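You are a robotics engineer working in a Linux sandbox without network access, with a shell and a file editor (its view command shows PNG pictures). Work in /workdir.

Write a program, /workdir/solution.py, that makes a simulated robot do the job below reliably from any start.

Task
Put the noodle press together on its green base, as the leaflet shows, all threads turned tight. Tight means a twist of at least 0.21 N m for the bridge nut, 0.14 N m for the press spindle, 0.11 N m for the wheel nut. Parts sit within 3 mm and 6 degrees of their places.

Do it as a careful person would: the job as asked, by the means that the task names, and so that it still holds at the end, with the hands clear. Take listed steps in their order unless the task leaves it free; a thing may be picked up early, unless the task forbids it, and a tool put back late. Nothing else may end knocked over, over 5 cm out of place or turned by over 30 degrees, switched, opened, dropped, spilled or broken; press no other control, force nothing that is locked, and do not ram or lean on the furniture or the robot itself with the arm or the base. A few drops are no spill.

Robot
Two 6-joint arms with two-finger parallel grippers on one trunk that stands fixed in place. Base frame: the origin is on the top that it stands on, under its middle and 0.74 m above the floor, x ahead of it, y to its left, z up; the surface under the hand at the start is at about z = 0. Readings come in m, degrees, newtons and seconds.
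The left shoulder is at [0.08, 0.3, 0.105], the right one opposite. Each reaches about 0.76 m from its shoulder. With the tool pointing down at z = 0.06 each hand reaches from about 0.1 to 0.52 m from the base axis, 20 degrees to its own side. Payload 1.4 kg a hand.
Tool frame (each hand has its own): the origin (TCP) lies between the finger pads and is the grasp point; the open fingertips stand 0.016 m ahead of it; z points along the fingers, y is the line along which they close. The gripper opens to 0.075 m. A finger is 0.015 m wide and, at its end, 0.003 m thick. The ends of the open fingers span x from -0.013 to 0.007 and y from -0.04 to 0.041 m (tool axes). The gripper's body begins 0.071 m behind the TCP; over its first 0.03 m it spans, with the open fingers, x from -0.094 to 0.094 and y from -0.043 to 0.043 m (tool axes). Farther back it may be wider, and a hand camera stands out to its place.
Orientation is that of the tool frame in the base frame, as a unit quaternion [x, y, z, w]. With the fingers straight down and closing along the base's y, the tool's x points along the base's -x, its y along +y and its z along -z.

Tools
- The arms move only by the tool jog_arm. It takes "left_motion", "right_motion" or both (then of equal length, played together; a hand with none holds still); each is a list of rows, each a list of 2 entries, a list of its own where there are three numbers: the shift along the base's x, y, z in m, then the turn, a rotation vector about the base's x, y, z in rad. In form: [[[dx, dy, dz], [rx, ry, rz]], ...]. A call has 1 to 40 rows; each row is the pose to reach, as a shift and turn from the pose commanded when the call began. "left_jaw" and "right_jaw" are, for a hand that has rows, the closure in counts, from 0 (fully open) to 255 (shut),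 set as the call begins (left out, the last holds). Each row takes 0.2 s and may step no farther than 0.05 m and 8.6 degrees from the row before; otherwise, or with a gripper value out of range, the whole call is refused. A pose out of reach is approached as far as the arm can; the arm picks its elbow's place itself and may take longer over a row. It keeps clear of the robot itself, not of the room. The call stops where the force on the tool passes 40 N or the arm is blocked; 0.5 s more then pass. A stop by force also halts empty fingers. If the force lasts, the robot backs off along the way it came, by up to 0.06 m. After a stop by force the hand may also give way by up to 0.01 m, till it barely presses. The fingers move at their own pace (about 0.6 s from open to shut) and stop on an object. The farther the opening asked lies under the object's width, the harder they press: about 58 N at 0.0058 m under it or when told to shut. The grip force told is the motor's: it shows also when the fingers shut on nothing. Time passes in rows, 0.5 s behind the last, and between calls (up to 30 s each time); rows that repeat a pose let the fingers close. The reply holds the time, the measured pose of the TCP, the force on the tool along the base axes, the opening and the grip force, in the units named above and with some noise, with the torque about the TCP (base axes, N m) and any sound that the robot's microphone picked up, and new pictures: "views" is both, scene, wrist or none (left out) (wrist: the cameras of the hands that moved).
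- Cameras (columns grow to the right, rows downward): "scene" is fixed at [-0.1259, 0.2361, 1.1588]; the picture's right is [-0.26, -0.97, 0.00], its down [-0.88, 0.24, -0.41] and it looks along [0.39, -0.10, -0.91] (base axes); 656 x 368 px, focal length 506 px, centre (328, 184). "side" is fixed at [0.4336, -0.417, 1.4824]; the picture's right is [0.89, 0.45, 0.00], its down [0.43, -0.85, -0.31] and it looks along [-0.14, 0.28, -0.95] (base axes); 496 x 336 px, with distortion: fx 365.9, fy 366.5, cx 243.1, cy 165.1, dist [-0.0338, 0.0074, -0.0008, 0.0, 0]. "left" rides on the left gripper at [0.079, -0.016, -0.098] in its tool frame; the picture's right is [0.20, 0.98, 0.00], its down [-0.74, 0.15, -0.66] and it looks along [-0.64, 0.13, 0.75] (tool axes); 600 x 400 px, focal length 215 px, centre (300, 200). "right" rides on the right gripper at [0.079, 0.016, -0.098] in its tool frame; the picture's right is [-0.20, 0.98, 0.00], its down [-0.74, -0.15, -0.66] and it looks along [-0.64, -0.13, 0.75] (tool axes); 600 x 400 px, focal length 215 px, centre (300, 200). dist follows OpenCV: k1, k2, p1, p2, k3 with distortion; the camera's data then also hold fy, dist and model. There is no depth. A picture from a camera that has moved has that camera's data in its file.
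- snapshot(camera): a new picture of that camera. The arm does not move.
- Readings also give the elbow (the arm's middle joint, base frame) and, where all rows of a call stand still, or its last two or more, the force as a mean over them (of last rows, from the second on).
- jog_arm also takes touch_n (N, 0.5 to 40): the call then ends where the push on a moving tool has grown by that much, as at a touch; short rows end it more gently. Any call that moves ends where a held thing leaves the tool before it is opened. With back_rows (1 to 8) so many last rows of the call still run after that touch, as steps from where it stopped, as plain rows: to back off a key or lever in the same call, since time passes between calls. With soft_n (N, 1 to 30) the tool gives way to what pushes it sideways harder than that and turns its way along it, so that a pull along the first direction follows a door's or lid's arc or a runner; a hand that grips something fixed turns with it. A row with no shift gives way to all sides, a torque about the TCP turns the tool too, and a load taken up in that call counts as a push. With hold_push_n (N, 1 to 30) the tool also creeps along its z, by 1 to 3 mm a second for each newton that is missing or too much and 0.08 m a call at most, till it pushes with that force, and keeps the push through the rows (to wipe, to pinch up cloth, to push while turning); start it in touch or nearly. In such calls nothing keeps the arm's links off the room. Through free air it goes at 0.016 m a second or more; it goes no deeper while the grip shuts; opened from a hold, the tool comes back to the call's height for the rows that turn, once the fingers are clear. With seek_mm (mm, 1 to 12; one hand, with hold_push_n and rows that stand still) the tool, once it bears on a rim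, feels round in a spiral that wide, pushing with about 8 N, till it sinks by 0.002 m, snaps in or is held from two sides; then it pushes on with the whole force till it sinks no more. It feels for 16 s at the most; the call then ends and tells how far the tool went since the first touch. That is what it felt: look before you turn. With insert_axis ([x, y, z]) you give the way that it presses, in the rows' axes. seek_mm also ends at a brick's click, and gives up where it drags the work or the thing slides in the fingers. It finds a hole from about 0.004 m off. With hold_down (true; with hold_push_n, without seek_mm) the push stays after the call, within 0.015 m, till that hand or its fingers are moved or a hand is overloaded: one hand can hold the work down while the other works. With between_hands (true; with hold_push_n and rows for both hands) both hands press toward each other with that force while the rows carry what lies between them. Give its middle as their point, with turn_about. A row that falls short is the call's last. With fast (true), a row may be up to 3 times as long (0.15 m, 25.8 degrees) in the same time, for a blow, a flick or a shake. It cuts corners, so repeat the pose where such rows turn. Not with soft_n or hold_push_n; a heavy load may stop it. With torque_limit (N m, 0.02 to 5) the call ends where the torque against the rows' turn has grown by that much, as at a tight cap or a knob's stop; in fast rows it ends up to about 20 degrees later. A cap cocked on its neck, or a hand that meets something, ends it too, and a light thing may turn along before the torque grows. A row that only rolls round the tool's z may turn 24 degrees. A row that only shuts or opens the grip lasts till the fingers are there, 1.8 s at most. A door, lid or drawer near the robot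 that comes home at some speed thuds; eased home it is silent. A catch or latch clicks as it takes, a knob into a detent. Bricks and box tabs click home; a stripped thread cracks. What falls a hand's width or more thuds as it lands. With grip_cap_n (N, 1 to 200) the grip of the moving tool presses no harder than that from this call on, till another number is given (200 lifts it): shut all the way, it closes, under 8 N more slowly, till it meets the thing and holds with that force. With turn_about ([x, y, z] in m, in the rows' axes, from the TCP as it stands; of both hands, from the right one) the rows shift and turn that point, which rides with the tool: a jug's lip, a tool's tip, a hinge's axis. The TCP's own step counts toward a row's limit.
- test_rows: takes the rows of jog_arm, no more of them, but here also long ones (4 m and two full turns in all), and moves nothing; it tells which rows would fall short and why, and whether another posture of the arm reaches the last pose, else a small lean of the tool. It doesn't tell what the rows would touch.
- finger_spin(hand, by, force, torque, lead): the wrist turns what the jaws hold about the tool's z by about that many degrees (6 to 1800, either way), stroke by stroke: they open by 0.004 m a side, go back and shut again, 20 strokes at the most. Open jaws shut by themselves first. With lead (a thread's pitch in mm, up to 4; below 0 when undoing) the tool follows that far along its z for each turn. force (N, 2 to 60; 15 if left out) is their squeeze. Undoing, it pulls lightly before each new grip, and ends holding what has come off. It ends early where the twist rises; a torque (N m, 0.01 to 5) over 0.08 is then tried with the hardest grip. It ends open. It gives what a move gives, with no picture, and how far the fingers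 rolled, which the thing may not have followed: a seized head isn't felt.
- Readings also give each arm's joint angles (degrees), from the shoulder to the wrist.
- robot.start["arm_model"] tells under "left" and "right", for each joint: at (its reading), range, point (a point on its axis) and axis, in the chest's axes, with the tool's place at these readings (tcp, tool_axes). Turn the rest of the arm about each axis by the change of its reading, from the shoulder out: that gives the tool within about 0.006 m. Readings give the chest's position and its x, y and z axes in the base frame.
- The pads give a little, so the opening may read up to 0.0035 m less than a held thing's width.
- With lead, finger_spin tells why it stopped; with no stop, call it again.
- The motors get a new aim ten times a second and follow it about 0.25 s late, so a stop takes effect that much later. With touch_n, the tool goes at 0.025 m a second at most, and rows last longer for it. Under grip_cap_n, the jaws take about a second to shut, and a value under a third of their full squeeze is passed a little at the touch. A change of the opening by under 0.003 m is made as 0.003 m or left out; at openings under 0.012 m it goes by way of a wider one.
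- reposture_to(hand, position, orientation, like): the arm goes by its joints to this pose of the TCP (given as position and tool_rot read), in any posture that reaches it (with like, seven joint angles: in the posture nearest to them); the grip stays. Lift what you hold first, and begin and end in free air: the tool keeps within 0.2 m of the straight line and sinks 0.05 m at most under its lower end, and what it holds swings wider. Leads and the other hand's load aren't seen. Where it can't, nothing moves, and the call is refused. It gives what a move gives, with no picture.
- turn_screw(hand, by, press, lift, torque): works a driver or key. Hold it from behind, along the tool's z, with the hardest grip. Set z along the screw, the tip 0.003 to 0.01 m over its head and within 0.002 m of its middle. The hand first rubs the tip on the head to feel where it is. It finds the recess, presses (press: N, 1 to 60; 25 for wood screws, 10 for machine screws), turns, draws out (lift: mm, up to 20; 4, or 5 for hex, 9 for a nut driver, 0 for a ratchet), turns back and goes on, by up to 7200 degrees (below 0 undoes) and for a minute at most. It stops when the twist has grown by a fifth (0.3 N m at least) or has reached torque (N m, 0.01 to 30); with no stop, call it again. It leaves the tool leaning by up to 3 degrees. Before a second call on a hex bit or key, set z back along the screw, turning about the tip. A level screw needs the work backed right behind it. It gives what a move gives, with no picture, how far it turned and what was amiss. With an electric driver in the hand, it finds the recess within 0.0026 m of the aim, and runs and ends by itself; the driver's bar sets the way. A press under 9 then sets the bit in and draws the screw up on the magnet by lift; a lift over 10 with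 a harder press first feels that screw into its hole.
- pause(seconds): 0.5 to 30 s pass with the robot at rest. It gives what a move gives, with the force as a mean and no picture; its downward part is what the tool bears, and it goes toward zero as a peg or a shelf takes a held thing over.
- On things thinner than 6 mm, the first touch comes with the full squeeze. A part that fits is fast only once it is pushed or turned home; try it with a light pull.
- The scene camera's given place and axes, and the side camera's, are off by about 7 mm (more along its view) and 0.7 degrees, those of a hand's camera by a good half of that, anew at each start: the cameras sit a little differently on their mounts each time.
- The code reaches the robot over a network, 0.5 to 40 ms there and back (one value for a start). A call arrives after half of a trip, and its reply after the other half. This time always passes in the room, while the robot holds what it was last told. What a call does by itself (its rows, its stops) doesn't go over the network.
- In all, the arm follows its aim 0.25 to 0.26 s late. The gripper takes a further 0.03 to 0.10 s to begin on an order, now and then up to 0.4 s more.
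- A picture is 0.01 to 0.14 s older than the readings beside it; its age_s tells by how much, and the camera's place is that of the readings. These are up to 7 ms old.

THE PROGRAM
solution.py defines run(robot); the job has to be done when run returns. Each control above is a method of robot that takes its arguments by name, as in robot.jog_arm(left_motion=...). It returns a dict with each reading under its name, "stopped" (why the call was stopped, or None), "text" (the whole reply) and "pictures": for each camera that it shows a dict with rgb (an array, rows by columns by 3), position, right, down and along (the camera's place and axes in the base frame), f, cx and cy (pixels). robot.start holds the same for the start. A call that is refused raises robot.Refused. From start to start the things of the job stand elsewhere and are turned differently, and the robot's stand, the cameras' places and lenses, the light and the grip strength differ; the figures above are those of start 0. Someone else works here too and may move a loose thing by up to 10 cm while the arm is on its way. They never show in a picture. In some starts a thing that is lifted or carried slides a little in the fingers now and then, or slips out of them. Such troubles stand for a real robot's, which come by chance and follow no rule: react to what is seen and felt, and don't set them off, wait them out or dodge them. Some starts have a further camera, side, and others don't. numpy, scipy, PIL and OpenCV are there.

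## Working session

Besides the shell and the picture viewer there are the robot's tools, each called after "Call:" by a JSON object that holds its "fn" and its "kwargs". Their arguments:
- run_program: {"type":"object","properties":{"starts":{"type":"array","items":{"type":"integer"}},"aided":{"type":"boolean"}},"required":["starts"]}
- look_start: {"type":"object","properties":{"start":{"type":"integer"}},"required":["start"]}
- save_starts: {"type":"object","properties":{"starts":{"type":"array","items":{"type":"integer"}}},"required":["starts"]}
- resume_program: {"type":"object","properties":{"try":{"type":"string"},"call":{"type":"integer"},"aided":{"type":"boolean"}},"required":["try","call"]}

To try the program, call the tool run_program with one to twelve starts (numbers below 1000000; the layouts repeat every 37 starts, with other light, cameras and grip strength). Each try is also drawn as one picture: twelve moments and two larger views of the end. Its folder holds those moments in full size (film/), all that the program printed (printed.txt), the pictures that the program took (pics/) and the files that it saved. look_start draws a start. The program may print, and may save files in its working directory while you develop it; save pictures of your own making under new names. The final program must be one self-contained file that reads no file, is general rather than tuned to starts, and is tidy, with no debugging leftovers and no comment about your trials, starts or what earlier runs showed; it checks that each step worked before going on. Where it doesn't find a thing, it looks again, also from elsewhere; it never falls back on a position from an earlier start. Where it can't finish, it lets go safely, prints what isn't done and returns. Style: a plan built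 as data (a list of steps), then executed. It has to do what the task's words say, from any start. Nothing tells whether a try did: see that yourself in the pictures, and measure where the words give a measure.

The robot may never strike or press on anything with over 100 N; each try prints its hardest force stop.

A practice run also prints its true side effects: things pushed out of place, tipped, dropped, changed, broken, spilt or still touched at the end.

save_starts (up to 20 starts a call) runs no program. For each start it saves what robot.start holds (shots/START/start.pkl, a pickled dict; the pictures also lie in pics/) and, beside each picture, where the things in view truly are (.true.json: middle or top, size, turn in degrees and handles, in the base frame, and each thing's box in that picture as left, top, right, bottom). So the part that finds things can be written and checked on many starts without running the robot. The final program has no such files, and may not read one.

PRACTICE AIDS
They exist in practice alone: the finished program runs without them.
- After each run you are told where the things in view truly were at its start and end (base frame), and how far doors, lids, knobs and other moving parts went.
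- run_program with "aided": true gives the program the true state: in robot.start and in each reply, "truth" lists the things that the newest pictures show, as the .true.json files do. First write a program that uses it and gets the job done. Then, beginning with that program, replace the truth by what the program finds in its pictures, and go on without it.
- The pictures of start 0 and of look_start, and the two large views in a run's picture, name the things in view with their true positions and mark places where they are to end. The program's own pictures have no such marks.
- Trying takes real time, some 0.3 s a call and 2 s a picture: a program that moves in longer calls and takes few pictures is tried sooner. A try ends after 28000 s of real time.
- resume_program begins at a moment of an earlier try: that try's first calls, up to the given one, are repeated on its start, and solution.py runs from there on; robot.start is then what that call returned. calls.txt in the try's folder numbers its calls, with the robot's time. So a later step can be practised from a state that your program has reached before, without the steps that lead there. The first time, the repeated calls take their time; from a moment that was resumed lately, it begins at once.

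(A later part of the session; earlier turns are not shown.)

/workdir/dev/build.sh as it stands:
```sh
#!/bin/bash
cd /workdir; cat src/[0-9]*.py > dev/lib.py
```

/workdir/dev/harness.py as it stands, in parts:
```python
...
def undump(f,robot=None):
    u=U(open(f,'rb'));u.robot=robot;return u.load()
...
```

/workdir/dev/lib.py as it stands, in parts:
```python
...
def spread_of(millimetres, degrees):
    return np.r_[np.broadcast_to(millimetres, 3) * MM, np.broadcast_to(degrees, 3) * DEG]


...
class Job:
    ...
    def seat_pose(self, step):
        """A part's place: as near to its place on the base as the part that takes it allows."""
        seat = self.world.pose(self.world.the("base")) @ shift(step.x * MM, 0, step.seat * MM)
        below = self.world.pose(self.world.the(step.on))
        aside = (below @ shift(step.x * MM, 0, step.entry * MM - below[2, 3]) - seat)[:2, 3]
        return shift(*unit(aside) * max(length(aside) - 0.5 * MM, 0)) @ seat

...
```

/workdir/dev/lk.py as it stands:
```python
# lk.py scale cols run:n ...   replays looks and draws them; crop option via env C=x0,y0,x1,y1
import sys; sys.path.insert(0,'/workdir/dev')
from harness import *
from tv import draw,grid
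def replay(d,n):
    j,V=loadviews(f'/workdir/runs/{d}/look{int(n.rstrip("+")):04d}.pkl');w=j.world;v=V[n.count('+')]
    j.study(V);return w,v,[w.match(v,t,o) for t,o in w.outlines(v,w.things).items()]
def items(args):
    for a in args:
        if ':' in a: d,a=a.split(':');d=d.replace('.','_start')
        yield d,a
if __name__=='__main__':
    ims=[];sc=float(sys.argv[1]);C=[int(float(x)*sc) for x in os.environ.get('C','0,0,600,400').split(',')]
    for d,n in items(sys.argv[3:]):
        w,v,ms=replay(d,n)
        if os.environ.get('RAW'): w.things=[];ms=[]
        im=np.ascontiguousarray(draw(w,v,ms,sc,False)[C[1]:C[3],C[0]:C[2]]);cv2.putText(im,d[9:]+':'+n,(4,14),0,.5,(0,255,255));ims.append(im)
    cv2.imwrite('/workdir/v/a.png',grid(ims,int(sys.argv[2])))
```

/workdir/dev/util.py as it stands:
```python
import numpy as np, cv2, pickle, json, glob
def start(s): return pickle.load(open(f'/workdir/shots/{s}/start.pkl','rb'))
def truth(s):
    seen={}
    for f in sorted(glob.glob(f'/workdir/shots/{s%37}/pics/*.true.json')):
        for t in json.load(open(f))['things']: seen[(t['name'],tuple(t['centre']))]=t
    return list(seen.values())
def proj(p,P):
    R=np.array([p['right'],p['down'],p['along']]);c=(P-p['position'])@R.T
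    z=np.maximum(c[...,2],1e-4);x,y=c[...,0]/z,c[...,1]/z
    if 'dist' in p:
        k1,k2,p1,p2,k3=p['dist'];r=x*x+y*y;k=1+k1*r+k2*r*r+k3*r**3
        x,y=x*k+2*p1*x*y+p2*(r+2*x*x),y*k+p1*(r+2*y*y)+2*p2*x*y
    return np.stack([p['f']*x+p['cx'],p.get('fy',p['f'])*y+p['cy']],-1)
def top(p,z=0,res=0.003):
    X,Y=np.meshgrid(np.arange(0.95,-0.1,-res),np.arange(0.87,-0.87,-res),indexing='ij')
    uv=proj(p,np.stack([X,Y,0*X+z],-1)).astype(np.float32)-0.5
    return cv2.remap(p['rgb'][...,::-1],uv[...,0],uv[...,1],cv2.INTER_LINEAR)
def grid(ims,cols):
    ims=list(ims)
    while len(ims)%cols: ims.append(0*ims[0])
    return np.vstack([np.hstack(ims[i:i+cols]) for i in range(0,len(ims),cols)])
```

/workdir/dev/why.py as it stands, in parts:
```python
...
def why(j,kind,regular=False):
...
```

```bash
cd /workdir; cat src/40_find.py
```

```text
# ---------------------------------------------------------------- finding things

Sighting = namedtuple("Sighting", "view kind pixel point pose overlap")
STOCK = {"base": 1, "barrel yoke": 1, "press bridge": 1, "hand wheel": 1, "dough barrel": 1, "noodle die": 1,
         "wooden plunger": 1, "wooden block": 1, "tall pillar": 2, "short pillar": 2, "wheel nut": 1,
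         "bridge nut": 2, "thrust pad": 1, "noodle sieve": 1, "drip pan": 1, "press spindle": 1}


def paints_of(kind):
    return frozenset(piece.colour for piece in SHAPES[kind]) - UNPAINTED


def piece_corners(piece):
    angles = np.arange(16) * np.pi / 8
    rim = (np.array([(1, 1), (1, -1), (-1, 1), (-1, -1)]) * piece.half if piece.half
           else piece.radius * np.c_[np.cos(angles), np.sin(angles)]) + [piece.x, 0]
    return np.vstack([np.c_[rim, np.full(len(rim), height)] for height in (piece.low, piece.high)])


@lru_cache(None)
def corners_of(kind):
    """Points that span a thing's painted pieces."""
    return np.vstack([piece_corners(piece) for piece in SHAPES[kind] if piece.colour in paints_of(kind)])


def blobs(view, paints):
    """Convex outlines of the patches of some colours that the view shows whole."""
    smooth = cv2.GaussianBlur(view.rgb, (0, 0), 0.7)
    mask = ((sum(likeness(colour, smooth) for colour in paints) > 0.5) & (view.open > 1.5)).astype(np.uint8)
    mask = cv2.morphologyEx(mask, cv2.MORPH_CLOSE, np.ones((3, 3), np.uint8))
    outlines = []
    for contour in cv2.findContours(mask, cv2.RETR_EXTERNAL, cv2.CHAIN_APPROX_NONE)[0]:
        if cv2.contourArea(contour) > 12 and view.is_open(contour[:, 0], 2.9).mean() > 0.85:
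            outlines.append(cv2.convexHull(np.float32(contour + [[0.5, -0.4], [-0.4, 0.5], [1.4, 0.5], [0.5, 1.4]]).reshape(-1, 2)))
    return outlines


def centroid(outline):
    moments = cv2.moments(outline)
    return np.array([moments["m10"], moments["m01"]]) / max(moments["m00"], 1e-9)


def on_plane(camera, rays, height):
    """Where rays (camera's frame) meet a level plane."""
    rays = rays @ np.swapaxes(camera[..., :3, :3], -1, -2)
    eye = camera[..., None, :3, 3]
    return eye + rays * ((height - eye[..., 2]) / np.minimum(rays[..., 2], -1e-3))[..., None]


@lru_cache(None)
def attitudes(kind):
    """The ways to rest on the table, centred on the origin: upright, on the side, upside down."""
    piece = max(SHAPES[kind], key=lambda piece: piece.half[1] if piece.half else piece.radius)
    heights = np.array([height_of(kind) / 2, piece.half[1] if piece.half else piece.radius, height_of(kind) / 2])
    return shift(z=heights) @ turn(0, np.array([0, 90, 180]) * DEG) @ shift(z=-heights[0])


def explain(view, camera, outline, kind, attitude):
    """Sightings that take a patch for a thing which rests on the table in this attitude."""
    corners, pixel, height, yaws = corners_of(kind), centroid(outline), middle_of(kind, attitude)[2], [0]
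    height = min(height, carry(attitude, corners)[:, 2].max() / 2)
    spot = on_plane(camera, view.rays(pixel[None]), height)[0]
    if length(spot[:2] - [0.35, 0]) > 0.9 or length(spot - camera[:3, 3]) > 3 * camera[2, 3]:
        return
    if has_heading(kind, attitude):
        _, sides, angle = cv2.minAreaRect(np.float32(on_plane(camera, view.rays(outline[:, 0]), height)[:, :2]))
        yaws = [angle + 90 * (sides[0] < sides[1])] if SHAPES[kind][0].half else angle + np.arange(4) * 45
    for yaw in yaws:
        pose = shift(*spot[:2]) @ turn(2, yaw * DEG) @ attitude
        for _ in range(2):
            drawn = cv2.convexHull(np.float32(view.project(carry(inverse(camera) @ pose, corners))))
            pose[:3, 3] += spot - on_plane(camera, view.rays(centroid(drawn)[None]), height)[0]
        shared = cv2.intersectConvexConvex(outline, drawn)[0]
        overlap = shared / (cv2.contourArea(outline) + cv2.contourArea(drawn) - shared)
        yield Sighting(view, kind, pixel, carry(inverse(pose), spot[None])[0], pose, overlap)


def sightings(world, view, kinds, least_overlap, tumbled=False):
    """Every way to explain one of the view's patches as a thing resting on the table."""
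    camera = world.camera_at(view)[0]
    return [sighting for paints in dict.fromkeys(filter(None, map(paints_of, kinds)))
            for outline, kind in product(blobs(view, paints), kinds) if paints_of(kind) == paints
            for attitude in attitudes(kind)[:3 if tumbled else 1]
            for sighting in explain(view, camera, outline, kind, attitude) if sighting.overlap > least_overlap]


def guess_wrist(world, hand, own, others):
    """Sets an arm's errors to the wrist offsets under which the sightings agree best."""
    offsets = np.mgrid[-10:10.1:1.0, -7:7.1:1.0, -10.5:10.6:1.5].reshape(3, -1).T * DEG
    doubt = arm_doubt(hand)
    errors = offsets @ np.linalg.solve(doubt[3:6, 3:6], doubt[3:6])
    cameras = {view: true_links(hand, view.stances[hand].q, errors)[-1] @ world.mount(hand)
               for view in {sighting.view for sighting in own}}
    spots = [on_plane(cameras[s.view], s.view.rays(s.pixel[None]), s.point[2])[:, 0] for s in own]
    spots += [carry(s.pose, s.point[None]) for s in others]
    score = -0.1 * ((offsets / ARM_SPREAD[3:6]) ** 2).sum(1)
    for (i, first), (j, second) in product(enumerate(own), enumerate(own + others)):
        if i < j and first.kind == second.kind and first.view is not second.view:
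            score += first.overlap * second.overlap / (1 + (length(spots[i] - spots[j]) / 0.015) ** 2)
    world.belief.mean[world.belief.index["arm", hand]] = errors[score.argmax()]


def agreeing_groups(found, radius):
    """Groups of sightings of one thing, the best first; a patch counts only once."""
    groups = []
    while found:
        spots, kinds = np.array([s.pose[:2, 3] for s in found]), np.array([s.kind for s in found])
        closeness = np.maximum(1 - (length(spots[:, None] - spots) / radius) ** 2, 0) * (kinds[:, None] == kinds)
        best = closeness[np.argmax(closeness @ np.array([s.overlap for s in found]) ** 4)]
        groups.append([s for s, close in zip(found, best) if close > 0])
        used = {(s.view, tuple(s.pixel)) for s in groups[-1]}
        found = [s for s in found if (s.view, tuple(s.pixel)) not in used]
    return groups


def missing(world, kind):
    return sum(thing.kind == kind for thing in world.things) < STOCK[kind]


def has_room(world, kind, pose, but=None):
    return all(piece_distance(piece, middle_of(kind, inverse(world.pose(thing)) @ pose)) > 0.008
               and not (piece.bore and length((world.pose(thing) - pose)[:3, 3]) < 0.02)
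               for thing in world.present if thing is not but for piece in SHAPES[thing.kind])


def has_heading(kind, pose):
    return SHAPES[kind][0].half or abs(pose[2, 2]) < 0.5


def resting_spread(kind, pose, millimetres, degrees):
    return spread_of([millimetres, millimetres, 0.05], [0.03, 0.03, degrees if has_heading(kind, pose) else 0.03])


def map_table(world, views):
    """Calibrates the arms and finds the coloured things, all from a round of views."""
    for hand in SIDE:
        world.fit_mount([view for view in views if view.camera == hand])
    start = world.belief.mean.copy()
    found = {view: sightings(world, view, STOCK, 0.55) for view in views}
    trusted = set(world.mounts) - set(SIDE)
    for hand in 2 * sorted(SIDE, key=lambda hand: -sum(len(found[view]) for view in views if view.camera == hand)):
        guess_wrist(world, hand, [s for view in views if view.camera == hand for s in found[view]],
                    [s for view in views if view.camera in trusted - {hand} for s in found[view]])
        found.update({view: sightings(world, view, STOCK, 0.62) for view in views if view.camera == hand})
        trusted.add(hand)
    matches = []
    groups = agreeing_groups([s for view in views for s in found[view]], 0.03)
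    for group in sorted(groups, key=lambda group: colour_of(group[0].kind) != "green"):
        kind = group[0].kind
        if len(group) >= 3 and missing(world, kind) and has_room(world, kind, group[0].pose):
            pose = max(group, key=lambda s: s.overlap).pose
            thing = world.add(kind, pose, resting_spread(kind, pose, 30, 4))
            matches += [Match(s.view, thing, np.tile(s.point, (2, 1)), np.eye(2), s.pixel, np.full(2, 0.04), None)
                        for s in group]
    prior = world.prior()
    prior[0][:len(start)] = start
    world.adjust(prior, matches, 5.0)
    world.fit(views, prior=prior)


def backward(pose):
    """The base's frame, turned so that its x points to the back of the table."""
    return pose @ turn(2, np.pi / 2 * np.sign(pose[0, 1]))


def find_leaflet(world, views, base):
    """The leaflet leans behind the base; it is where the views show dense print."""
    behind = backward(world.pose(base))
    back, aside, yaw = np.mgrid[0.15:0.31:0.008, -0.16:0.161:0.01, -16:16.1:2].reshape(3, -1)
    poses = behind @ shift(back, aside, 0.004) @ turn(2, yaw * DEG) @ turn(1, -60 * DEG)
    face = [(up, side, 0) for up in (0.03, 0.1, 0.17, 0.24) for side in (-0.185, -0.09, 0, 0.09, 0.185)]
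    frame = [(-0.02, side, 0) for _, side, _ in face[:5]] + [(up, side, 0) for up, _, _ in face[::5] for side in (-0.23, 0.23)]
    score = 0.0
    for view in views:
        grey = view.rgb.mean(2)
        ink = cv2.morphologyEx(grey, cv2.MORPH_BLACKHAT, np.ones((7, 7), np.uint8)) > 0.2
        ink = cv2.morphologyEx(np.float32(ink), cv2.MORPH_CLOSE, np.ones((15, 15), np.uint8))
        pixels = view.project(carry(inverse(world.camera_at(view)[0]) @ poses, np.array(face + frame)))
        shown = view.is_open(pixels)
        score = score + ((sample(cv2.GaussianBlur(ink, (0, 0), 3), pixels) - 0.3) * shown) @ np.r_[np.ones(len(face)), -np.ones(len(frame))]
    return world.add("leaflet", poses[score.argmax()], spread_of(1, 1))


GRID = 2 * MM
TABLE = np.array([(-0.02, -0.9), (0.9, 0.9)])


def unexplained(world, view, camera):
    """Pixels that show neither the robot, nor a known thing, nor anything colourful."""
    rgb = cv2.blur(view.rgb, (5, 5))
    taken = np.uint8((rgb.min(2) < 0.72 * rgb.max(2)) | (view.open < 2))
    for thing in world.present:
        for piece in SHAPES[thing.kind]:
            corners = carry(inverse(camera) @ world.thing_at(thing, view.stances)[0], piece_corners(piece))
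            if (corners[:, 2] > 0.02).any():
                cv2.fillConvexPoly(taken, cv2.convexHull(np.int32(view.project(corners[corners[:, 2] > 0.02]))), 1)
    return np.float32(1 - cv2.dilate(taken, np.ones((7, 7), np.uint8)))


def level_map(world, views, spots, feature):
    """A feature of the views, averaged over them on a level grid of spots."""
    total, weights = 0.0, 1.0
    for view in views:
        camera = world.camera_at(view)[0]
        seen = carry(inverse(camera), spots)
        pixels = view.project(seen)
        coarse = spots[::4, ::4]
        hidden = balls_hide(world.robot_balls(view), camera[:3, 3], coarse.reshape(-1, 3)).reshape(coarse.shape[:2])
        weight = (sample(unexplained(world, view, camera), pixels) * cv2.resize(np.float32(~hidden), spots.shape[1::-1])
                  * (seen[..., 2] > 0.02) * (view.focal[0] / 200) * camera[2, 3] ** 2 / length(seen) ** 3)
        total, weights = total + weight * feature(view.rgb.mean(2), pixels), weights + weight
    return total / weights


def ridges(grey, pixels):
    raised = cv2.morphologyEx(cv2.GaussianBlur(grey, (0, 0), 0.6), cv2.MORPH_TOPHAT, np.ones((5, 5), np.uint8))
    return sample(raised**2 / (raised**2 + 0.05**2), pixels)


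def edge_directions(grey, pixels):
    """Edges as complex numbers whose angle is twice that of their normal."""
    slopes = np.gradient(cv2.GaussianBlur(sample(grey, pixels), (0, 0), 0.6))
    slope = slopes[0] + 1j * slopes[1]
    return slope**2 / (np.abs(slope) ** 2 + 0.04**2)


def shiny_guesses(world, views, kind, middle, reach):
    """The likeliest poses of a steel thing within reach of a place on the table."""
    low, high = np.maximum(middle - reach, TABLE[0]), np.minimum(middle + reach, TABLE[1])
    x, y = np.mgrid[low[0]:high[0]:GRID, low[1]:high[1]:GRID]
    cells, piece = np.moveaxis(np.mgrid[-30:31, -30:31], 0, -1) * GRID, SHAPES[kind][0]
    if piece.colour == "rim":
        field = level_map(world, views, np.dstack([x, y, 0 * x + piece.high]), ridges)
        off = (length(cells) - (piece.radius + piece.bore) / 2) / (2.5 * MM)
        ring = (1 - off**2) * np.exp(-off**2 / 2)
        poses, scores = [np.eye(4)], [cv2.filter2D(field, -1, ring / ring.clip(0).sum())]
    else:
        field = level_map(world, views, np.dstack([x, y, 0 * x + 0.013]), edge_directions)
        poses, scores = turn(2, np.arange(24) * 15 * DEG) @ attitudes(kind)[1], []
        for pose in poses:
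            local = carry(inverse(pose), np.dstack([cells, np.full(cells.shape[:2], 0.013)]))
            away = np.min([piece_distance(piece, local) for piece in SHAPES[kind]], 0)
            slopes = np.gradient(cv2.GaussianBlur(ramp(away, GRID / 2, -GRID / 2), (0, 0), 0.8))
            edge = (slopes[0] + 1j * slopes[1]) ** 2
            edge /= np.abs(edge).sum()
            scores.append(sum(cv2.filter2D(np.float32(part(field)), -1, part(edge) - cv2.GaussianBlur(part(edge), (0, 0), 8))
                              for part in (np.real, np.imag)))
    best, guesses = np.max(scores, 0), []
    for _ in range(12):
        cell = best.argmax()
        guesses.append(shift(x.flat[cell], y.flat[cell]) @ poses[np.argmax([score.flat[cell] for score in scores])])
        best[np.hypot(x - x.flat[cell], y - y.flat[cell]) < 0.04] = -np.inf
    return guesses


def align_spokes(world, views, wheel):
    """Turns the wheel's frame so that a spoke lies along its x."""
    angles, wave = np.arange(120) * 3 * DEG, 0
    ring = np.c_[np.cos(angles), np.sin(angles), 0 * angles + 0.25] * 26 * MM
    for view in views:
        seen = carry(inverse(world.camera_at(view)[0]) @ world.thing_at(wheel, view.stances)[0], ring)
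        pixels = view.project(seen)
        red = likeness("red", sample(view.rgb, pixels[None]))[0]
        wave += ((red - 0.4) * view.is_open(pixels) * np.exp(6j * angles) / length(seen) ** 2).sum()
    wheel.anchor = wheel.anchor @ turn(2, np.angle(wave) / 6)


def end_for_end(kind, pose):
    """A lying thing turned round about its thickest piece."""
    piece = max(SHAPES[kind], key=lambda piece: piece.radius)
    pivot = shift(*carry(pose, UP[None] * (piece.low + piece.high) / 2)[0])
    return pivot @ turn(2, np.pi) @ inverse(pivot) @ pose


NEARBY, ANYWHERE = 0.14, 2.0


def least_support(kind):
    """The support from which a thing counts as found; bare steel shows poorly against the table."""
    return 0.35 if colour_of(kind) == "steel" else 0.5


def locate(world, views, thing, reach, to_beat, tumbled=False, ruled_out=()):
    """Seeks a thing in the views, within reach of where it was; tells whether it is found."""
    kind, last = thing.kind, middle_of(thing.kind, world.pose(thing))[:2]
    if paints_of(kind):
        groups = agreeing_groups([s for view in views for s in sightings(world, view, [kind], 0.55, tumbled)], 0.02)
        guesses = [s.pose for group in groups for s in sorted(group, key=lambda s: -s.overlap)[:5 if tumbled else 1]]
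    else:
        guesses = shiny_guesses(world, views, kind, last.clip(*TABLE), reach + 0.06)
    guesses = [pose for pose in guesses if length(middle_of(kind, pose)[:2] - last) < reach and has_room(world, kind, pose, thing)
               and all(length(middle_of(kind, pose) - place) > 0.025 for place in ruled_out)][:12]
    guesses.sort(key=lambda pose: -round(pose[2, 2]))
    if not world.try_poses(views, thing, guesses, spread_of([2.5, 2.5, 0.05], [0.03, 0.03, 5]), to_beat):
        return False
    thing.lost = False
    return True


def follow_base(world, near_views, overviews):
    """Seeks the base anew, and moves with it all that is fitted; tells how far its ends have gone."""
    base, fitted = world.the("base"), [thing for thing in world.present if thing.fitted]
    was, views = world.pose(base), near_views + overviews
    for thing in fitted:
        thing.lost = True
    guesses = [was] + [s.pose for view in views for s in sightings(world, view, ["base"], 0.45)]
    guesses = [pose @ turn(2, np.pi * (pose[:, 0] @ was[:, 0] < 0)) for pose in guesses if length((pose - was)[:3, 3]) < NEARBY]
    support = world.supports(world.fit(views, [base])).get(base, 0)
    shifted = world.try_poses(views, base, guesses, resting_spread("base", was, 12, 4), max(support + 0.15, 0.4))
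    for thing in fitted:
        thing.lost = False
        if shifted:
            world.put(thing, world.pose(base) @ inverse(was) @ world.pose(thing), spread_of(1, 0.5), base)
    return length(carry(world.pose(base), corners_of("base")) - carry(was, corners_of("base"))).max()
```

```bash
cd /workdir; export OMP_NUM_THREADS=1; time python dev/lk.py 1 2 020.14:40 42 46 020.28:51 63 63+
```

```text
real	0m4.957s
user	0m4.784s
sys	0m0.115s
```

View /workdir/v/a.png

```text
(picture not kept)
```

```bash
cd /workdir/dev; export OMP_NUM_THREADS=1; cat plans.py; cat ed.py; python - <<'E'
from why import *
j=undump('/workdir/runs/020_start34/state0037.pkl')
why(j,'wheel nut',True)
w=j.world
for st in PLAN[:-1]:
    th=[t for t in w.things if t.kind==st.kind and not t.fitted][0];w.put(th,j.seat_pose(st),spread_of(1,1));th.fitted=True
why(j,'wheel nut',True)
E
```

```text
import sys; sys.path.insert(0,'/workdir/dev')
from harness import *
from util import start,truth
B=pickle.load(open('/workdir/cache/bases.pk','rb'))
class R:
    Refused=KeyError
    def __init__(s,n): s.start=start(n)
def make(s):
    j=Job(R(s));w=j.world
    for h in SIDE: w.stances[h].q=mirrored(h,PARK)
    for k,P in pickle.load(open('/workdir/cache/layouts.pk','rb'))[s]: w.add(k,P,spread_of(1,1))
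    if 'wall' in SHAPES: w.add('wall',backward(w.pose(w.the('base'))),spread_of(1,1))
    return j
def plan(s):
    j=make(s);w=j.world;out=[]
    for st in PLAN:
        if not [t for t in w.things if t.kind==st.kind and not t.fitted]: continue
        th=min([t for t in w.things if t.kind==st.kind and not t.fitted],key=lambda t:length((w.pose(t)-j.seat_pose(st))[:2,3]));txt=''
        try:
            for k in range(6):
                c=Chooser(w,th);x=c.choose(j.seat_pose(st),(st.entry-st.seat)*MM+0.025,st.turn>0,lambda *a:True)
                T=w.pose(th)@x.spin@x.hold.pose;e=column_ease(c.spaces[x.hand,x.hold.opening],T[None],hover(th.kind))[0]
                txt+=x.hand[0]+str(tilt(x.hold))+('(e%.1f)'%e if e<0.5 else '')+('(r%.2f)'%length(T[:2,3]-arm_root(x.hand)[:2]) if length(T[:2,3]-arm_root(x.hand)[:2])<0.14 else '')
                if x.goal is None: break
                if x.towed:
                    txt+='(tow %d)'%(length((x.goal-w.pose(th))[:3,3])*1000)
                    if th.kind in LYING:
                        a=wrap(np.arctan2(T[1,1],T[0,1])+np.pi/2-np.arctan2(x.goal[1,2],x.goal[0,2]),np.pi);p=shift(*carry(x.goal,UP[None]*.039)[0]);x=x._replace(goal=p@turn(2,a*.0)@inverse(p)@x.goal)
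                w.put(th,x.goal,spread_of(1,1))
            else: txt+=' LOOP'
        except Trouble as t: txt+=' FAIL %s %s'%(t,w.pose(th)[:2,3].round(2))
        if '(' in txt or ' ' in txt or k>1: out.append(st.kind+':'+txt)
        w.put(th,j.seat_pose(st),spread_of(1,1));th.fitted=True
    if out: print(s,*out,sep=' | ',flush=True)
if __name__=='__main__':
    from multiprocessing import Pool
    with Pool(2) as p: p.map(plan,[int(a) for a in sys.argv[1:]] or range(37),1)
import os;os.chdir('/workdir')
def edit(f,*pairs):
    import glob
    f=glob.glob(f'src/{f}*')[0] if f.isdigit() else f;s=open(f).read()
    for a,b in pairs:
        if isinstance(a,tuple): i=s.index(a[0]);j=s.index(a[1],i) if a[1] else len(s);s=s[:i]+b+s[j:]
        else: assert s.count(a)==1,(f,a,s.count(a));s=s.replace(a,b)
    open(f,'w').write(s);os.system('bash dev/build.sh')
wheel nut [ 0.13  -0.371  0.008] axis [-0.  0.  1.] [('foot plate', 100), ('wooden plunger', 91)] room 21.5
   ('r', 0, [21.0, 17.0], [6.0, 14.0]) ('r', 20, [27.0, 14.0], [4.0, 15.0]) ('r', 20, [28.0, 14.0], [4.0, 25.0]) ('r', 20, [28.0, 14.0], [4.0, 23.0]) ('r', 0, [20.0, 16.0], [4.0, 10.0])
wheel nut [ 0.13  -0.371  0.008] axis [-0.  0.  1.] [('foot plate', 100)] room 21.5
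   ('r', 0, [21.0, 17.0], [6.0, 14.0]) ('r', 20, [27.0, 14.0], [4.0, 15.0]) ('r', 20, [28.0, 14.0], [4.0, 25.0]) ('r', 20, [28.0, 14.0], [4.0, 23.0]) ('r', 20, [26.0, 14.0], [4.0, 13.0])
```

```bash
cd /workdir; cat src/30_vision.py
```

```text
# ---------------------------------------------------------------- pictures

def camera_mount(hand):
    side = SIDE[hand]
    axes = np.array([[0.203 * side, 0.9792, 0.0005], [-0.738, 0.153 * side, -0.657], [-0.6434, 0.133 * side, 0.754]])
    return make_pose([0.0787, -0.0162 * side, -0.0977], Rotation.from_matrix(axes.T).as_matrix())


def sample(image, pixels, mode=cv2.INTER_LINEAR):
    """Values of an image at an array (n x m x 2) of picture coordinates."""
    pixels = (pixels - 0.5).astype(np.float32)
    return cv2.remap(image, pixels[..., 0], pixels[..., 1], mode, borderMode=cv2.BORDER_REPLICATE)


UNPAINTED = {"steel", "rim", "hole"}


def likeness(colour, rgb):
    """How much (0 to 1) colours look like a material; the table is about (1, 1, 1)."""
    red, green, blue = rgb[..., 0], rgb[..., 1], rgb[..., 2]
    warmth, verdure = (red - blue) / (red + 0.1), (green - red) / (green + 0.1)
    if colour == "green":
        return ramp(verdure, 0.14, 0.26) * ramp((green - blue) / (green + 0.1), 0.0, 0.08)
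    if colour == "dark":
        return ramp(np.maximum(red, green), 0.62, 0.42) * ramp(warmth, 0.35, 0.2) * ramp(verdure, 0.24, 0.14)
    hue = (green - blue) / np.maximum(red - blue, 0.02)
    if colour == "red":
        return ramp(warmth, 0.25, 0.42) * ramp(hue, 0.3, 0.18)
    if colour == "wood":
        return ramp(warmth, 0.2, 0.34) * ramp(hue, 0.2, 0.32) * ramp(hue, 0.68, 0.56)
    return ramp(warmth, 0.25, 0.45) * ramp(hue, 0.46, 0.6)


class View:
    """One picture, with what the arms read when it was taken."""

    def __init__(self, camera, picture, stances):
        self.camera, self.stances = camera, stances
        self.raw = np.asarray(picture["rgb"])
        self.focal = np.array([picture["f"], picture.get("fy", picture["f"])])
        self.centre = np.array([picture["cx"], picture["cy"]])
        self.bulge = picture["dist"][:2] if "dist" in picture else (0.0, 0.0)
        self.size = np.array(self.raw.shape[1::-1])
        self.rgb = self.open = None

    def develop(self, white):
        self.rgb = self.raw.astype(np.float32) / np.float32(white)

    def project(self, points):
        """Picture coordinates of points in the camera's frame."""
        flat = np.clip(points[..., :2] / np.maximum(points[..., 2:], 0.005), -20, 20)
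        square = np.minimum((flat * flat).sum(-1, keepdims=True), 1.5)
        return flat * (1 + square * (self.bulge[0] + square * self.bulge[1])) * self.focal + self.centre

    def rays(self, pixels):
        flat = (pixels - self.centre) / self.focal
        square = (flat * flat).sum(-1, keepdims=True)
        flat = flat / (1 + square * (self.bulge[0] + square * self.bulge[1]))
        return unit(np.concatenate([flat, np.ones_like(square)], -1))

    def mask_gripper(self, mount):
        """Notes which pixels show the room, not the camera's own gripper."""
        hidden = np.zeros(self.raw.shape[:2], np.uint8)
        if mount is not None:
            for slide, corners in GRIPPER_BLOCKS:
                points = on_gripper(self.camera, corners, slide, self.stances[self.camera].opening)
                pixels = self.project(carry(inverse(mount), points))
                cv2.fillConvexPoly(hidden, cv2.convexHull(pixels.astype(np.int32)), 1)
        hidden[[0, -1]] = hidden[:, [0, -1]] = 1
        self.open = cv2.distanceTransform(1 - hidden, cv2.DIST_L2, 3)

    def is_open(self, pixels, margin=3.0):
        column, row = np.moveaxis(np.clip(pixels, 0, self.size - 1).astype(int), -1, 0)
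        return self.open[row, column] > margin

    def edge_scores(self, pixels, normals, colours, reach, scale=0.0):
        """Along each normal: the offsets, how well an outline fits at each, and the contrast."""
        offsets = np.arange(-reach - 3, reach + 3.1, 0.5)
        line = pixels[:, None] + normals[:, None] * offsets[:, None]
        aside = normals[:, None, ::-1] * [0.8, -0.8]
        rgb = (sample(self.rgb, line - aside) + sample(self.rgb, line) + sample(self.rgb, line + aside)) / 3
        contrast = 2 * length(gaussian_filter1d(rgb, 1.2, axis=1, order=1))[:, 6:-6]
        score = contrast / (contrast + 0.1)
        for colour in set(colours) - {"steel"}:
            rows = colours == colour
            if colour in ("gripper", "hole"):
                grey = rgb[rows].mean(-1)
                score[rows] *= grey[:, 9:-3] > grey[:, 3:-9]
            elif colour == "rim":
                half = int(np.clip(2.5 + 2.5 * MM * scale, 3, 6))
                grey = gaussian_filter1d(rgb[rows].mean(-1), half / 4, axis=1)
                rises = [grey - np.roll(grey, by, 1) for by in (half, -half)]
                ridge = np.maximum(0.2 * sum(rises) + 0.6 * np.minimum(*rises), 0)
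                contrast[rows] = (ridge + 0.2 * np.abs(rises[0] - rises[1]))[:, 6:-6]
                score[rows] = contrast[rows] / (contrast[rows] + 0.05)
            else:
                like = likeness(colour, rgb[rows])
                score[rows] *= (0.55 + 0.45 * np.maximum(like[:, 3:-9], like[:, 1:-11])) * (1 - 0.8 * like[:, 11:-1])
        return offsets[6:-6], score, contrast


# ---------------------------------------------------------------- what is believed, and how surely

class Belief:
    """A joint Gaussian over named blocks of unknowns."""

    def __init__(self):
        self.index, self.mean, self.cov = {}, np.zeros(0), np.zeros((0, 0))

    def __getitem__(self, key):
        return self.mean[self.index[key]]

    def put(self, key, spread, slope=None):
        """(Re)starts a block at zero: slope times the present errors, plus noise of its own."""
        noise = np.diag(np.square(spread)) if np.ndim(spread) == 1 else spread
        count = len(self.mean)
        slope = np.zeros((len(noise), count)) if slope is None else slope
        shared = slope @ self.cov
        self.cov = np.block([[self.cov, shared.T], [shared, shared @ slope.T + noise]])
        self.mean = np.r_[self.mean, np.zeros(len(noise))]
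        self.index[key] = np.arange(count, len(self.mean))
        self.drop()

    def observe(self, slope, miss, spread):
        """Takes in that some quantities, which now exceed their measured values by miss, move by this slope."""
        shared = slope @ self.cov
        gain = np.linalg.solve(shared @ slope.T + np.diag(np.square(spread * np.ones(len(miss)))), shared).T
        self.mean, self.cov = self.mean - gain @ miss, self.cov - gain @ shared

    def copy(self):
        twin = Belief()
        twin.index, twin.mean, twin.cov = dict(self.index), self.mean.copy(), self.cov.copy()
        return twin

    def drop(self, *keys):
        for key in keys:
            self.index.pop(key, None)
        kept = np.sort(np.concatenate(list(self.index.values())))
        self.mean, self.cov = self.mean[kept], self.cov[np.ix_(kept, kept)]
        self.index = {key: np.searchsorted(kept, rows) for key, rows in self.index.items()}


@dataclass(eq=False)
class Stance:
    """One resting posture of an arm."""
    hand: str
    q: np.ndarray
    opening: float


@dataclass(eq=False)
class Thing:
    """A thing whose pose is its anchor, in the base frame or its holder's, plus a believed error."""
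    kind: str
    anchor: np.ndarray
    holder: str = None
    fitted: bool = False
    lost: bool = False


Outline = namedtuple("Outline", "points pixels normals colours pieces facing")
Match = namedtuple("Match", "view thing points normals targets weights detail")

# An arm's errors: joint offsets, skew of the tool, skew of the whole arm, sag per metre of lever.
ARM_SPREAD = np.r_[np.array([0.4, 0.7, 0.3, 3.2, 1.9, 3.4]) * DEG, spread_of(0.6, 0.15), spread_of(3, 0.7),
                   np.array([0.7, 0.7, 2, 2]) * DEG]
MOUNT_SPREAD = np.r_[2.7 * MM, 2.7 * MM, 4.7 * MM, np.full(3, 0.25 * DEG)]
STANCE_SPREAD = np.full(6, 0.08 * DEG)


def levers(links):
    """The levers on which the gripper's weight acts at the four middle joints."""
    body = carry(links[-1], np.array([[-0.03, 0, -0.1]]))[..., 0, :]
    return np.stack([np.cross(body - links[i][..., :3, 3], links[i][..., :3, JOINT_AXES[i]])[..., 2]
                     for i in range(1, 5)], -1)


def working_pose(hand):
    return shift(0.4, 0.3 * SIDE[hand], 0.1) @ turn(1, np.pi)


def arm_doubt(hand):
    """Covariance of an arm's errors; they nearly cancel in the tool's position at its working pose."""
    pose = working_pose(hand)
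    mix = np.eye(len(ARM_SPREAD))
    moves = np.linalg.solve(twists(np.eye(3), pose[:3, 3]), joint_twists(link_poses(hand, solve_joints(hand, pose))))
    mix[12:15, :6] = -moves[:3]
    return mix * ARM_SPREAD**2 @ mix.T


def arm_skews(hand, error):
    pivot = shift(*working_pose(hand)[:3, 3])
    return nudged(pivot, error[..., 12:18]) @ inverse(pivot), nudged(np.eye(4), error[..., 6:12])


def joint_errors(hand, q, error):
    return error[..., :6] + (error[..., 18:] * levers(link_poses(hand, q))) @ np.eye(6)[1:5]


def true_links(hand, q, error):
    """True poses of the links and the tool, given the joints' readings and the arm's errors."""
    whole, tool = arm_skews(hand, error)
    links = [whole @ link for link in link_poses(hand, q + joint_errors(hand, q, error))]
    return links[:6] + [links[6] @ tool]


def true_joints(hand, pose, error):
    """The joints' readings at which the tool truly has the pose."""
    whole, tool = arm_skews(hand, error)
    q = solve_joints(hand, inverse(whole) @ pose @ inverse(tool))
    return q - joint_errors(hand, q - error[:6], error)


class World:
    """The things, the arms' errors and the cameras' mounts, all estimated together from outlines."""

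    def __init__(self):
        self.belief, self.things, self.stances = Belief(), [], {}
        self.mounts = {hand: camera_mount(hand) for hand in SIDE}
        self.white, self.kept = {}, []
        for hand in SIDE:
            self.belief.put(("arm", hand), arm_doubt(hand))
            self.belief.put(("mount", hand), MOUNT_SPREAD)
            self.add("foot plate", shift(*arm_root(hand)[:2]), spread_of(1, 1))
        self.add("mast foot", np.eye(4), spread_of(1, 1))

    def note(self, reply):
        """Takes in the arms' readings.  Earlier stances are forgotten unless a kept view needs them."""
        for hand in SIDE:
            new, old = Stance(hand, read_joints(hand, reply), reply[hand + "_gripper_width"]), self.stances.get(hand)
            slope, kept = np.zeros((6, len(self.belief.mean))), 0.0
            if old:
                kept = 0.98 * np.exp(-length(new.q - old.q) / 0.5)
                slope[:, self.belief.index[old]] = kept * np.eye(6)
            error = slope @ self.belief.mean
            self.belief.put(new, STANCE_SPREAD * np.sqrt(1 - kept**2), slope)
            self.belief.mean[self.belief.index[new]] = error
            self.stances = {**self.stances, hand: new}
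        needed = {stance for owner in [self, *self.kept] for stance in owner.stances.values()}
        self.belief.drop(*[key for key in self.belief.index if isinstance(key, Stance) and key not in needed])

    def add(self, kind, pose, spread):
        thing = Thing(kind, pose)
        self.things.append(thing)
        self.belief.put(thing, spread)
        return thing

    def put(self, thing, pose, spread, on=None):
        """Starts afresh with the thing's pose; it shares the errors of a thing that it rests on."""
        thing.anchor = pose
        self.belief.put(thing, spread, on and np.linalg.solve(twists(np.eye(3), pose[:3, 3]), self.thing_at(on)[1]))

    def lose(self, thing):
        """From now on the thing's pose only tells over which spot of the table it was last."""
        self.hand_over(thing, None, spread_of(1, 1))
        thing.anchor[2, 3] = 0
        thing.lost, thing.fitted = True, False

    @property
    def present(self):
        return [thing for thing in self.things if not thing.lost]

    def the(self, kind):
        return next(thing for thing in self.things if thing.kind == kind)

    def hand_over(self, thing, holder, spread):
        """From now on the thing rides with this hand, or stands still."""
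        (pose, slope), (frame, frame_slope) = self.thing_at(thing), self.frame_at(self.stances.get(holder))
        thing.anchor, thing.holder = inverse(frame) @ pose, holder
        self.belief.put(thing, spread, np.linalg.solve(twists(frame[:3, :3], pose[:3, 3]), slope - frame_slope))

    def pinch(self, thing, points):
        """Takes in that these points of a held thing lie midway between the pads."""
        pose, slope = self.local(thing), np.zeros((len(points), len(self.belief.mean)))
        placed, across = carry(pose, points), np.tile([0.0, 1, 0], (len(points), 1))
        slope[:, self.belief.index[thing]] = np.c_[across, np.cross(placed - pose[:3, 3], across)]
        self.belief.observe(slope, placed[:, 1], 0.3 * MM)

    def loosen(self, thing, spread, pivot=None):
        """Allows for a small unseen motion of the thing, about its origin or a pivot (in its parent's frame)."""
        mix = twists(np.eye(3), np.zeros(3) if pivot is None else pivot - self.local(thing)[:3, 3])
        self.belief.cov[np.ix_(self.belief.index[thing], self.belief.index[thing])] += mix * spread**2 @ mix.T

    # Each of the next methods gives a pose and how it moves with the unknowns (6 x n).

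    def arm_at(self, hand, q):
        """Where the tool truly is when the joints read q."""
        error, columns = self.belief["arm", hand], self.belief.index["arm", hand]
        links = true_links(hand, q, error)
        pose, axes = links[-1], joint_twists(links)
        slope = np.zeros((6, len(self.belief.mean)))
        slope[:, columns] = np.c_[axes, twists(pose[:3, :3], pose[:3, 3]),
                                  twists(np.eye(3), working_pose(hand)[:3, 3] + error[12:15]), axes[:, 1:5] * levers(links)]
        return pose, slope

    def tool_at(self, stance):
        pose, slope = self.arm_at(stance.hand, stance.q + self.belief[stance])
        slope[:, self.belief.index[stance]] = slope[:, self.belief.index["arm", stance.hand][:6]]
        return pose, slope

    def camera_at(self, view):
        pose, slope = self.frame_at(view.stances.get(view.camera))
        pose = pose @ self.mount(view.camera)
        slope[:, self.belief.index["mount", view.camera]] = twists(pose[:3, :3], pose[:3, 3])
        return pose, slope

    def thing_at(self, thing, stances=None):
        frame, slope = self.frame_at((stances or self.stances).get(thing.holder))
        pose = frame @ self.local(thing)
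        slope[:, self.belief.index[thing]] = twists(frame[:3, :3], pose[:3, 3])
        return pose, slope

    def frame_at(self, stance):
        return self.tool_at(stance) if stance else (np.eye(4), np.zeros((6, len(self.belief.mean))))

    def mount(self, camera):
        return self.mounts[camera] @ nudged(np.eye(4), self.belief["mount", camera])

    def local(self, thing):
        return nudged(thing.anchor, self.belief[thing])

    def pose(self, thing):
        return self.thing_at(thing)[0] if thing.holder else self.local(thing)

    def tool(self, hand):
        return self.tool_at(self.stances[hand])[0]

    def view(self, camera, picture):
        """Prepares a picture: its colours are scaled so that the table is white."""
        if camera not in self.mounts:
            axes = np.array([picture["right"], picture["down"], picture["along"]]).T
            self.mounts[camera] = make_pose(picture["position"], Rotation.from_matrix(axes).as_matrix())
            self.belief.put(("mount", camera), 1.8 * MOUNT_SPREAD)
        view = View(camera, picture, self.stances)
        view.mask_gripper(self.mount(camera) if camera in SIDE else None)
        pose = self.camera_at(view)[0]
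        pixels = np.mgrid[4:view.size[0]:8, 4:view.size[1]:8].reshape(2, -1).T
        rays = view.rays(pixels) @ pose[:3, :3].T
        spots = pose[:3, 3] - rays * pose[2, 3] / np.minimum(rays[:, 2:], -1e-3)
        rgb = cv2.blur(view.raw, (3, 3))[pixels[:, 1], pixels[:, 0]].astype(float)
        plain = (rgb.min(1) > 0.72 * rgb.max(1)) & (rgb[:, 1] < 1.12 * rgb[:, 0]) & (rgb.max(1) < 248) & (rgb.min(1) > 60)
        table = rgb[plain & view.is_open(pixels, 12) & (length(spots[:, :2] - [0.33, 0]) < 0.6)]
        if len(table) > 100 or camera not in self.white:
            self.white[camera] = np.median(table if len(table) else rgb, 0)
        view.develop(self.white[camera])
        return view

    def outlines(self, view, things):
        """For each thing the part of its outline that the view should show."""
        camera = self.camera_at(view)[0]
        eye, seen = camera[:3, 3], inverse(camera)
        poses = {thing: self.thing_at(thing, view.stances)[0] for thing in dict.fromkeys([*self.present, *things])}
        eyes = {thing: carry(inverse(pose), eye[None])[0] for thing, pose in poses.items()}
        ways = np.array([middle_of(thing.kind, pose) - eye for thing, pose in poses.items()])
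        spans = np.array([bounding_ball(thing.kind)[1] for thing in poses]) / length(ways)
        spans = np.where(spans < 1, np.arcsin(np.minimum(spans, 1)), np.pi)
        crossing = dict(zip(poses, np.arccos(np.clip(unit(ways) @ unit(ways).T, -1, 1)) < spans + spans[:, None]))
        robot, outlines = self.robot_balls(view), {}
        for thing in [thing for thing in things if colour_of(thing.kind)]:
            pieces = SHAPES[thing.kind]
            pixel = max(length(eyes[thing] - 2 * bounding_ball(thing.kind)[0]), 0.05) / view.focal[0]
            contours = [piece_contour(piece, eyes[thing], 3 * pixel) for piece in pieces]
            points, facing = (np.vstack(values) for values in zip(*contours))
            which = np.repeat(np.arange(len(pieces)), [len(contour[0]) for contour in contours])
            colours = np.array([piece.colour for piece in pieces])[which]
            placed = carry(poses[thing], points)
            beside = placed + facing @ poses[thing][:3, :3].T * 1.5 * length(placed - eye)[:, None] / view.focal[0]
            pixels = view.project(carry(seen, placed))
            shown = (carry(seen, placed)[:, 2] > 0.02) & view.is_open(pixels) & ~balls_hide(robot, eye, placed)
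            for other in compress(poses, crossing[thing] & shown.any()):
                local = carry(inverse(poses[other]), beside)
                for piece in SHAPES[other.kind]:
                    alike = (colours == piece.colour) & (piece.colour not in UNPAINTED)
                    if other is not thing or piece.colour != "rim":
                        shown &= piece_entry(piece, eyes[other], local) >= np.where(alike, np.inf, 1)
            if shown.sum() >= 5:
                along = view.project(carry(seen, placed + 1e-4 * unit(np.cross(beside - placed, placed - eye)))) - pixels
                normals = unit(along)[:, ::-1] * [-1, 1]
                outlines[thing] = Outline(*(values[shown] for values in (points, pixels, normals, colours, which, facing)))
        return outlines

    def robot_balls(self, view):
        balls = [MAST_BALLS[:3]]
        for hand, stance in view.stances.items():
            balls += [foot_balls(hand), arm_balls(link_poses(hand, stance.q))]
            if hand != view.camera:
                balls.append(place_balls(self.tool_at(stance)[0], hand_balls(hand, stance.opening)))
        return np.vstack(balls)

    def pixel_slopes(self, view, camera, points, normals):
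        """How far points (base frame) move along picture normals for a motion against the camera."""
        seen = carry(inverse(camera), points)
        depth, scaled = np.maximum(seen[:, 2:], 0.005), normals * view.focal
        pull = np.c_[scaled / depth, -(scaled * seen[:, :2]).sum(1, keepdims=True) / depth**2] @ camera[:3, :3].T
        return view.project(seen), np.c_[pull, np.cross(points, pull)]

    def match(self, view, thing, outline):
        """Finds the outline in the picture: first as a whole, then point by point."""
        points, pixels, normals, colours, pieces, detail = outline
        (camera, camera_slope), (pose, slope) = self.camera_at(view), self.thing_at(thing, view.stances)
        placed, relative = carry(pose, points), (slope - camera_slope) @ self.belief.cov @ (slope - camera_slope).T
        moves = self.pixel_slopes(view, camera, np.tile(placed.mean(0), (2, 1)), np.eye(2))[1]
        doubt = moves @ relative @ moves.T + np.eye(2) * 0.7**2
        reach = int(np.clip(3 * np.sqrt(np.linalg.eigvalsh(doubt)[1]), 2, 30))
        apart = self.pixel_slopes(view, camera, placed, normals)[1] - normals @ moves
        scale = view.focal[0] / carry(inverse(camera), placed)[:, 2]
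        slack = np.hypot(0.9, np.where(colours == "rim", 1.2, 0.3) * MM * scale)
        width = np.minimum(np.hypot(1.5 * slack, 1.5 * np.sqrt((apart @ relative * apart).sum(1).clip(0))), 6)
        offsets, score, contrast = view.edge_scores(pixels, normals, colours, reach + int(2 * width.max()), np.median(scale))
        shifts = np.mgrid[-reach:reach + 1, -reach:reach + 1].reshape(2, -1).T
        shifts = shifts[length(shifts) <= reach]
        columns = np.rint(2 * (shifts @ normals.T - offsets[0])).astype(int)
        total = maximum_filter1d(score, 1 + 2 * int(np.median(width) - 1), 1)[np.arange(len(score)), columns].mean(1)
        best = shifts[np.argmax(total - 0.012 * (shifts @ np.linalg.inv(doubt) * shifts).sum(1))]
        found, weights = nearest_edges(offsets, score, contrast, normals @ best, width[:, None])
        return Match(view, thing, points, normals / slack[:, None], ((pixels * normals).sum(1) + found) / slack, weights,
                     (pieces, detail))

    def misfit(self, match, camera=None):
        """A match's distances (px) from the believed outline, and their slopes."""
        camera, camera_slope = camera or self.camera_at(match.view)
        pose, slope = (self.thing_at(match.thing, match.view.stances) if match.thing
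                       else self.tool_at(match.view.stances[match.view.camera]))
        pixels, pull = self.pixel_slopes(match.view, camera, carry(pose, match.points), match.normals)
        return (pixels * match.normals).sum(1) - match.targets, pull, slope - camera_slope

    def adjust(self, prior, matches, softness):
        """Sets the belief to the prior (mean, information) improved by the matches."""
        for width in (3 * softness, 1.5 * softness, softness):
            information, push = prior[1].copy(), prior[1] @ (self.belief.mean - prior[0])
            cameras = {view: self.camera_at(view) for view in {match.view for match in matches}}
            for match in matches:
                miss, pull, slope = self.misfit(match, cameras[match.view])
                weights = match.weights / (1 + (miss / width) ** 2) ** 2 / 0.35**2
                # A whole outline may be seen a little shifted or swollen.
                terms = np.c_[pull, miss, match.normals, np.ones(len(miss))]
                sums = terms.T @ (terms * weights[:, None])
                sums = sums[:7, :7] - sums[:7, 7:] @ np.linalg.solve(sums[7:, 7:] + np.eye(3) / 0.15**2, sums[7:, :7])
                used = np.flatnonzero(np.abs(slope).sum(0))
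                information[np.ix_(used, used)] += slope[:, used].T @ sums[:6, :6] @ slope[:, used]
                push += slope.T @ sums[:6, 6]
            factor = cho_factor(information)
            self.belief.mean = self.belief.mean - cho_solve(factor, push)
        self.belief.cov = cho_solve(factor, np.eye(len(push)))

    def prior(self):
        return self.belief.mean.copy(), cho_solve(cho_factor(self.belief.cov), np.eye(len(self.belief.mean)))

    def support(self, match):
        """How well (0 to 1) an outline was found where it is now believed to be."""
        return float(((np.abs(self.misfit(match)[0]) < 1.0) * np.sqrt(match.weights)).mean())

    def supports(self, matches):
        """For each thing that showed well enough to tell, its support over all views."""
        sums = {}
        for match in matches:
            sums[match.thing] = sums.get(match.thing, 0) + min(len(match.points), 40) * np.array([self.support(match), 1])
        return {thing: found / count for thing, (found, count) in sums.items() if count >= 12}

    def fit(self, views, things=None, prior=None, rounds=3):
        """Improves the belief by the outlines in the views; returns the matches."""
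        prior = prior or self.prior()
        for left in range(rounds)[::-1]:
            matches = [self.match(view, thing, outline)
                       for view in views for thing, outline in self.outlines(view, things or self.present).items()]
            good = [match for match in matches if (np.sqrt(match.weights).mean() if left else self.support(match)) > 0.35]
            self.adjust(prior, good, 1.0 + 1.0 * left)
        return matches

    def try_poses(self, views, thing, poses, spread, to_beat):
        """Puts the thing at the pose (in its parent's frame) that fits the views best, if one beats that support.

        Of poses that fit about equally well it takes the first.
        """
        before, best = self.belief, (to_beat, self.belief, thing.anchor)
        for pose in poses:
            self.belief = before.copy()
            self.put(thing, pose, spread)
            support = self.supports(self.fit(views, [thing])).get(thing, 0)
            if support > best[0]:
                best = support + 0.03, self.belief, pose
        _, self.belief, thing.anchor = best
        return self.belief is not before

    def fit_mount(self, views):
        """Finds how a hand's camera sits on its gripper from the gripper's outline."""
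        hand, prior = views[0].camera, self.prior()
        points, tangents = gripper_contour(hand, views[0].stances[hand].opening)

        def outline():
            seen = inverse(self.mount(hand))
            pixels = views[0].project(carry(seen, points))
            return pixels, unit(views[0].project(carry(seen, points + 1e-4 * tangents)) - pixels)[:, ::-1] * [-1, 1]

        trials = np.mgrid[-10:10.1:1, -10:10.1:1, -16:16.1:1.6].reshape(3, -1).T * MM
        pixels = views[0].project(carry(inverse(self.mounts[hand]), points) - trials[:, None])
        shade = cv2.GaussianBlur(np.mean([np.log(view.rgb.mean(2) + 0.1) for view in views], 0), (0, 0), 2)
        rise = (sample(np.dstack(np.gradient(shade)[::-1]), pixels) * outline()[1]).sum(2)
        self.belief.mean[self.belief.index["mount", hand][:3]] = trials[np.clip(rise, -0.02, 0.06).mean(1).argmax()]
        for reach in (4, 3, 2):
            pixels, normals = outline()
            scores = [view.edge_scores(pixels, normals, np.full(len(points), "gripper"), reach) for view in views]
            offsets, score, contrast = (np.mean(values, 0) for values in zip(*scores))
            found, weights = nearest_edges(offsets, score, contrast, np.zeros(len(points)), reach)
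            self.adjust(prior, [Match(views[0], None, points, normals, (pixels * normals).sum(1) + found, weights, None)],
                        reach / 3)
        for view in views:
            view.mask_gripper(self.mount(hand))


def balls_hide(balls, eye, points):
    centres = balls[:, :3] - eye
    along = unit(points - eye) @ centres.T
    return ((along > 0) & (along < length(points - eye)[:, None])
            & (length(centres) ** 2 - along**2 < balls[:, 3] ** 2)).any(1)


def nearest_edges(offsets, score, contrast, expected, width):
    """For each row the best edge near the expected offset, and its weight (0: none)."""
    peak = np.zeros(score.shape, bool)
    peak[:, 1:-1] = (contrast[:, 1:-1] > contrast[:, :-2]) & (contrast[:, 1:-1] >= contrast[:, 2:])
    merit = score * peak * np.exp(-0.5 * ((offsets - expected[:, None]) / width) ** 2)
    rows, best = np.arange(len(score)), np.clip(merit.argmax(1), 1, len(offsets) - 2)
    before, at, after = (contrast[rows, best + i] for i in (-1, 0, 1))
    fine = np.clip(0.25 * (before - after) / np.minimum(before - 2 * at + after, -1e-9), -0.5, 0.5)
    return offsets[best] + fine, np.where(merit[rows, best] > 0.15, ramp(score[rows, best], 0.25, 0.7), 0)
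```

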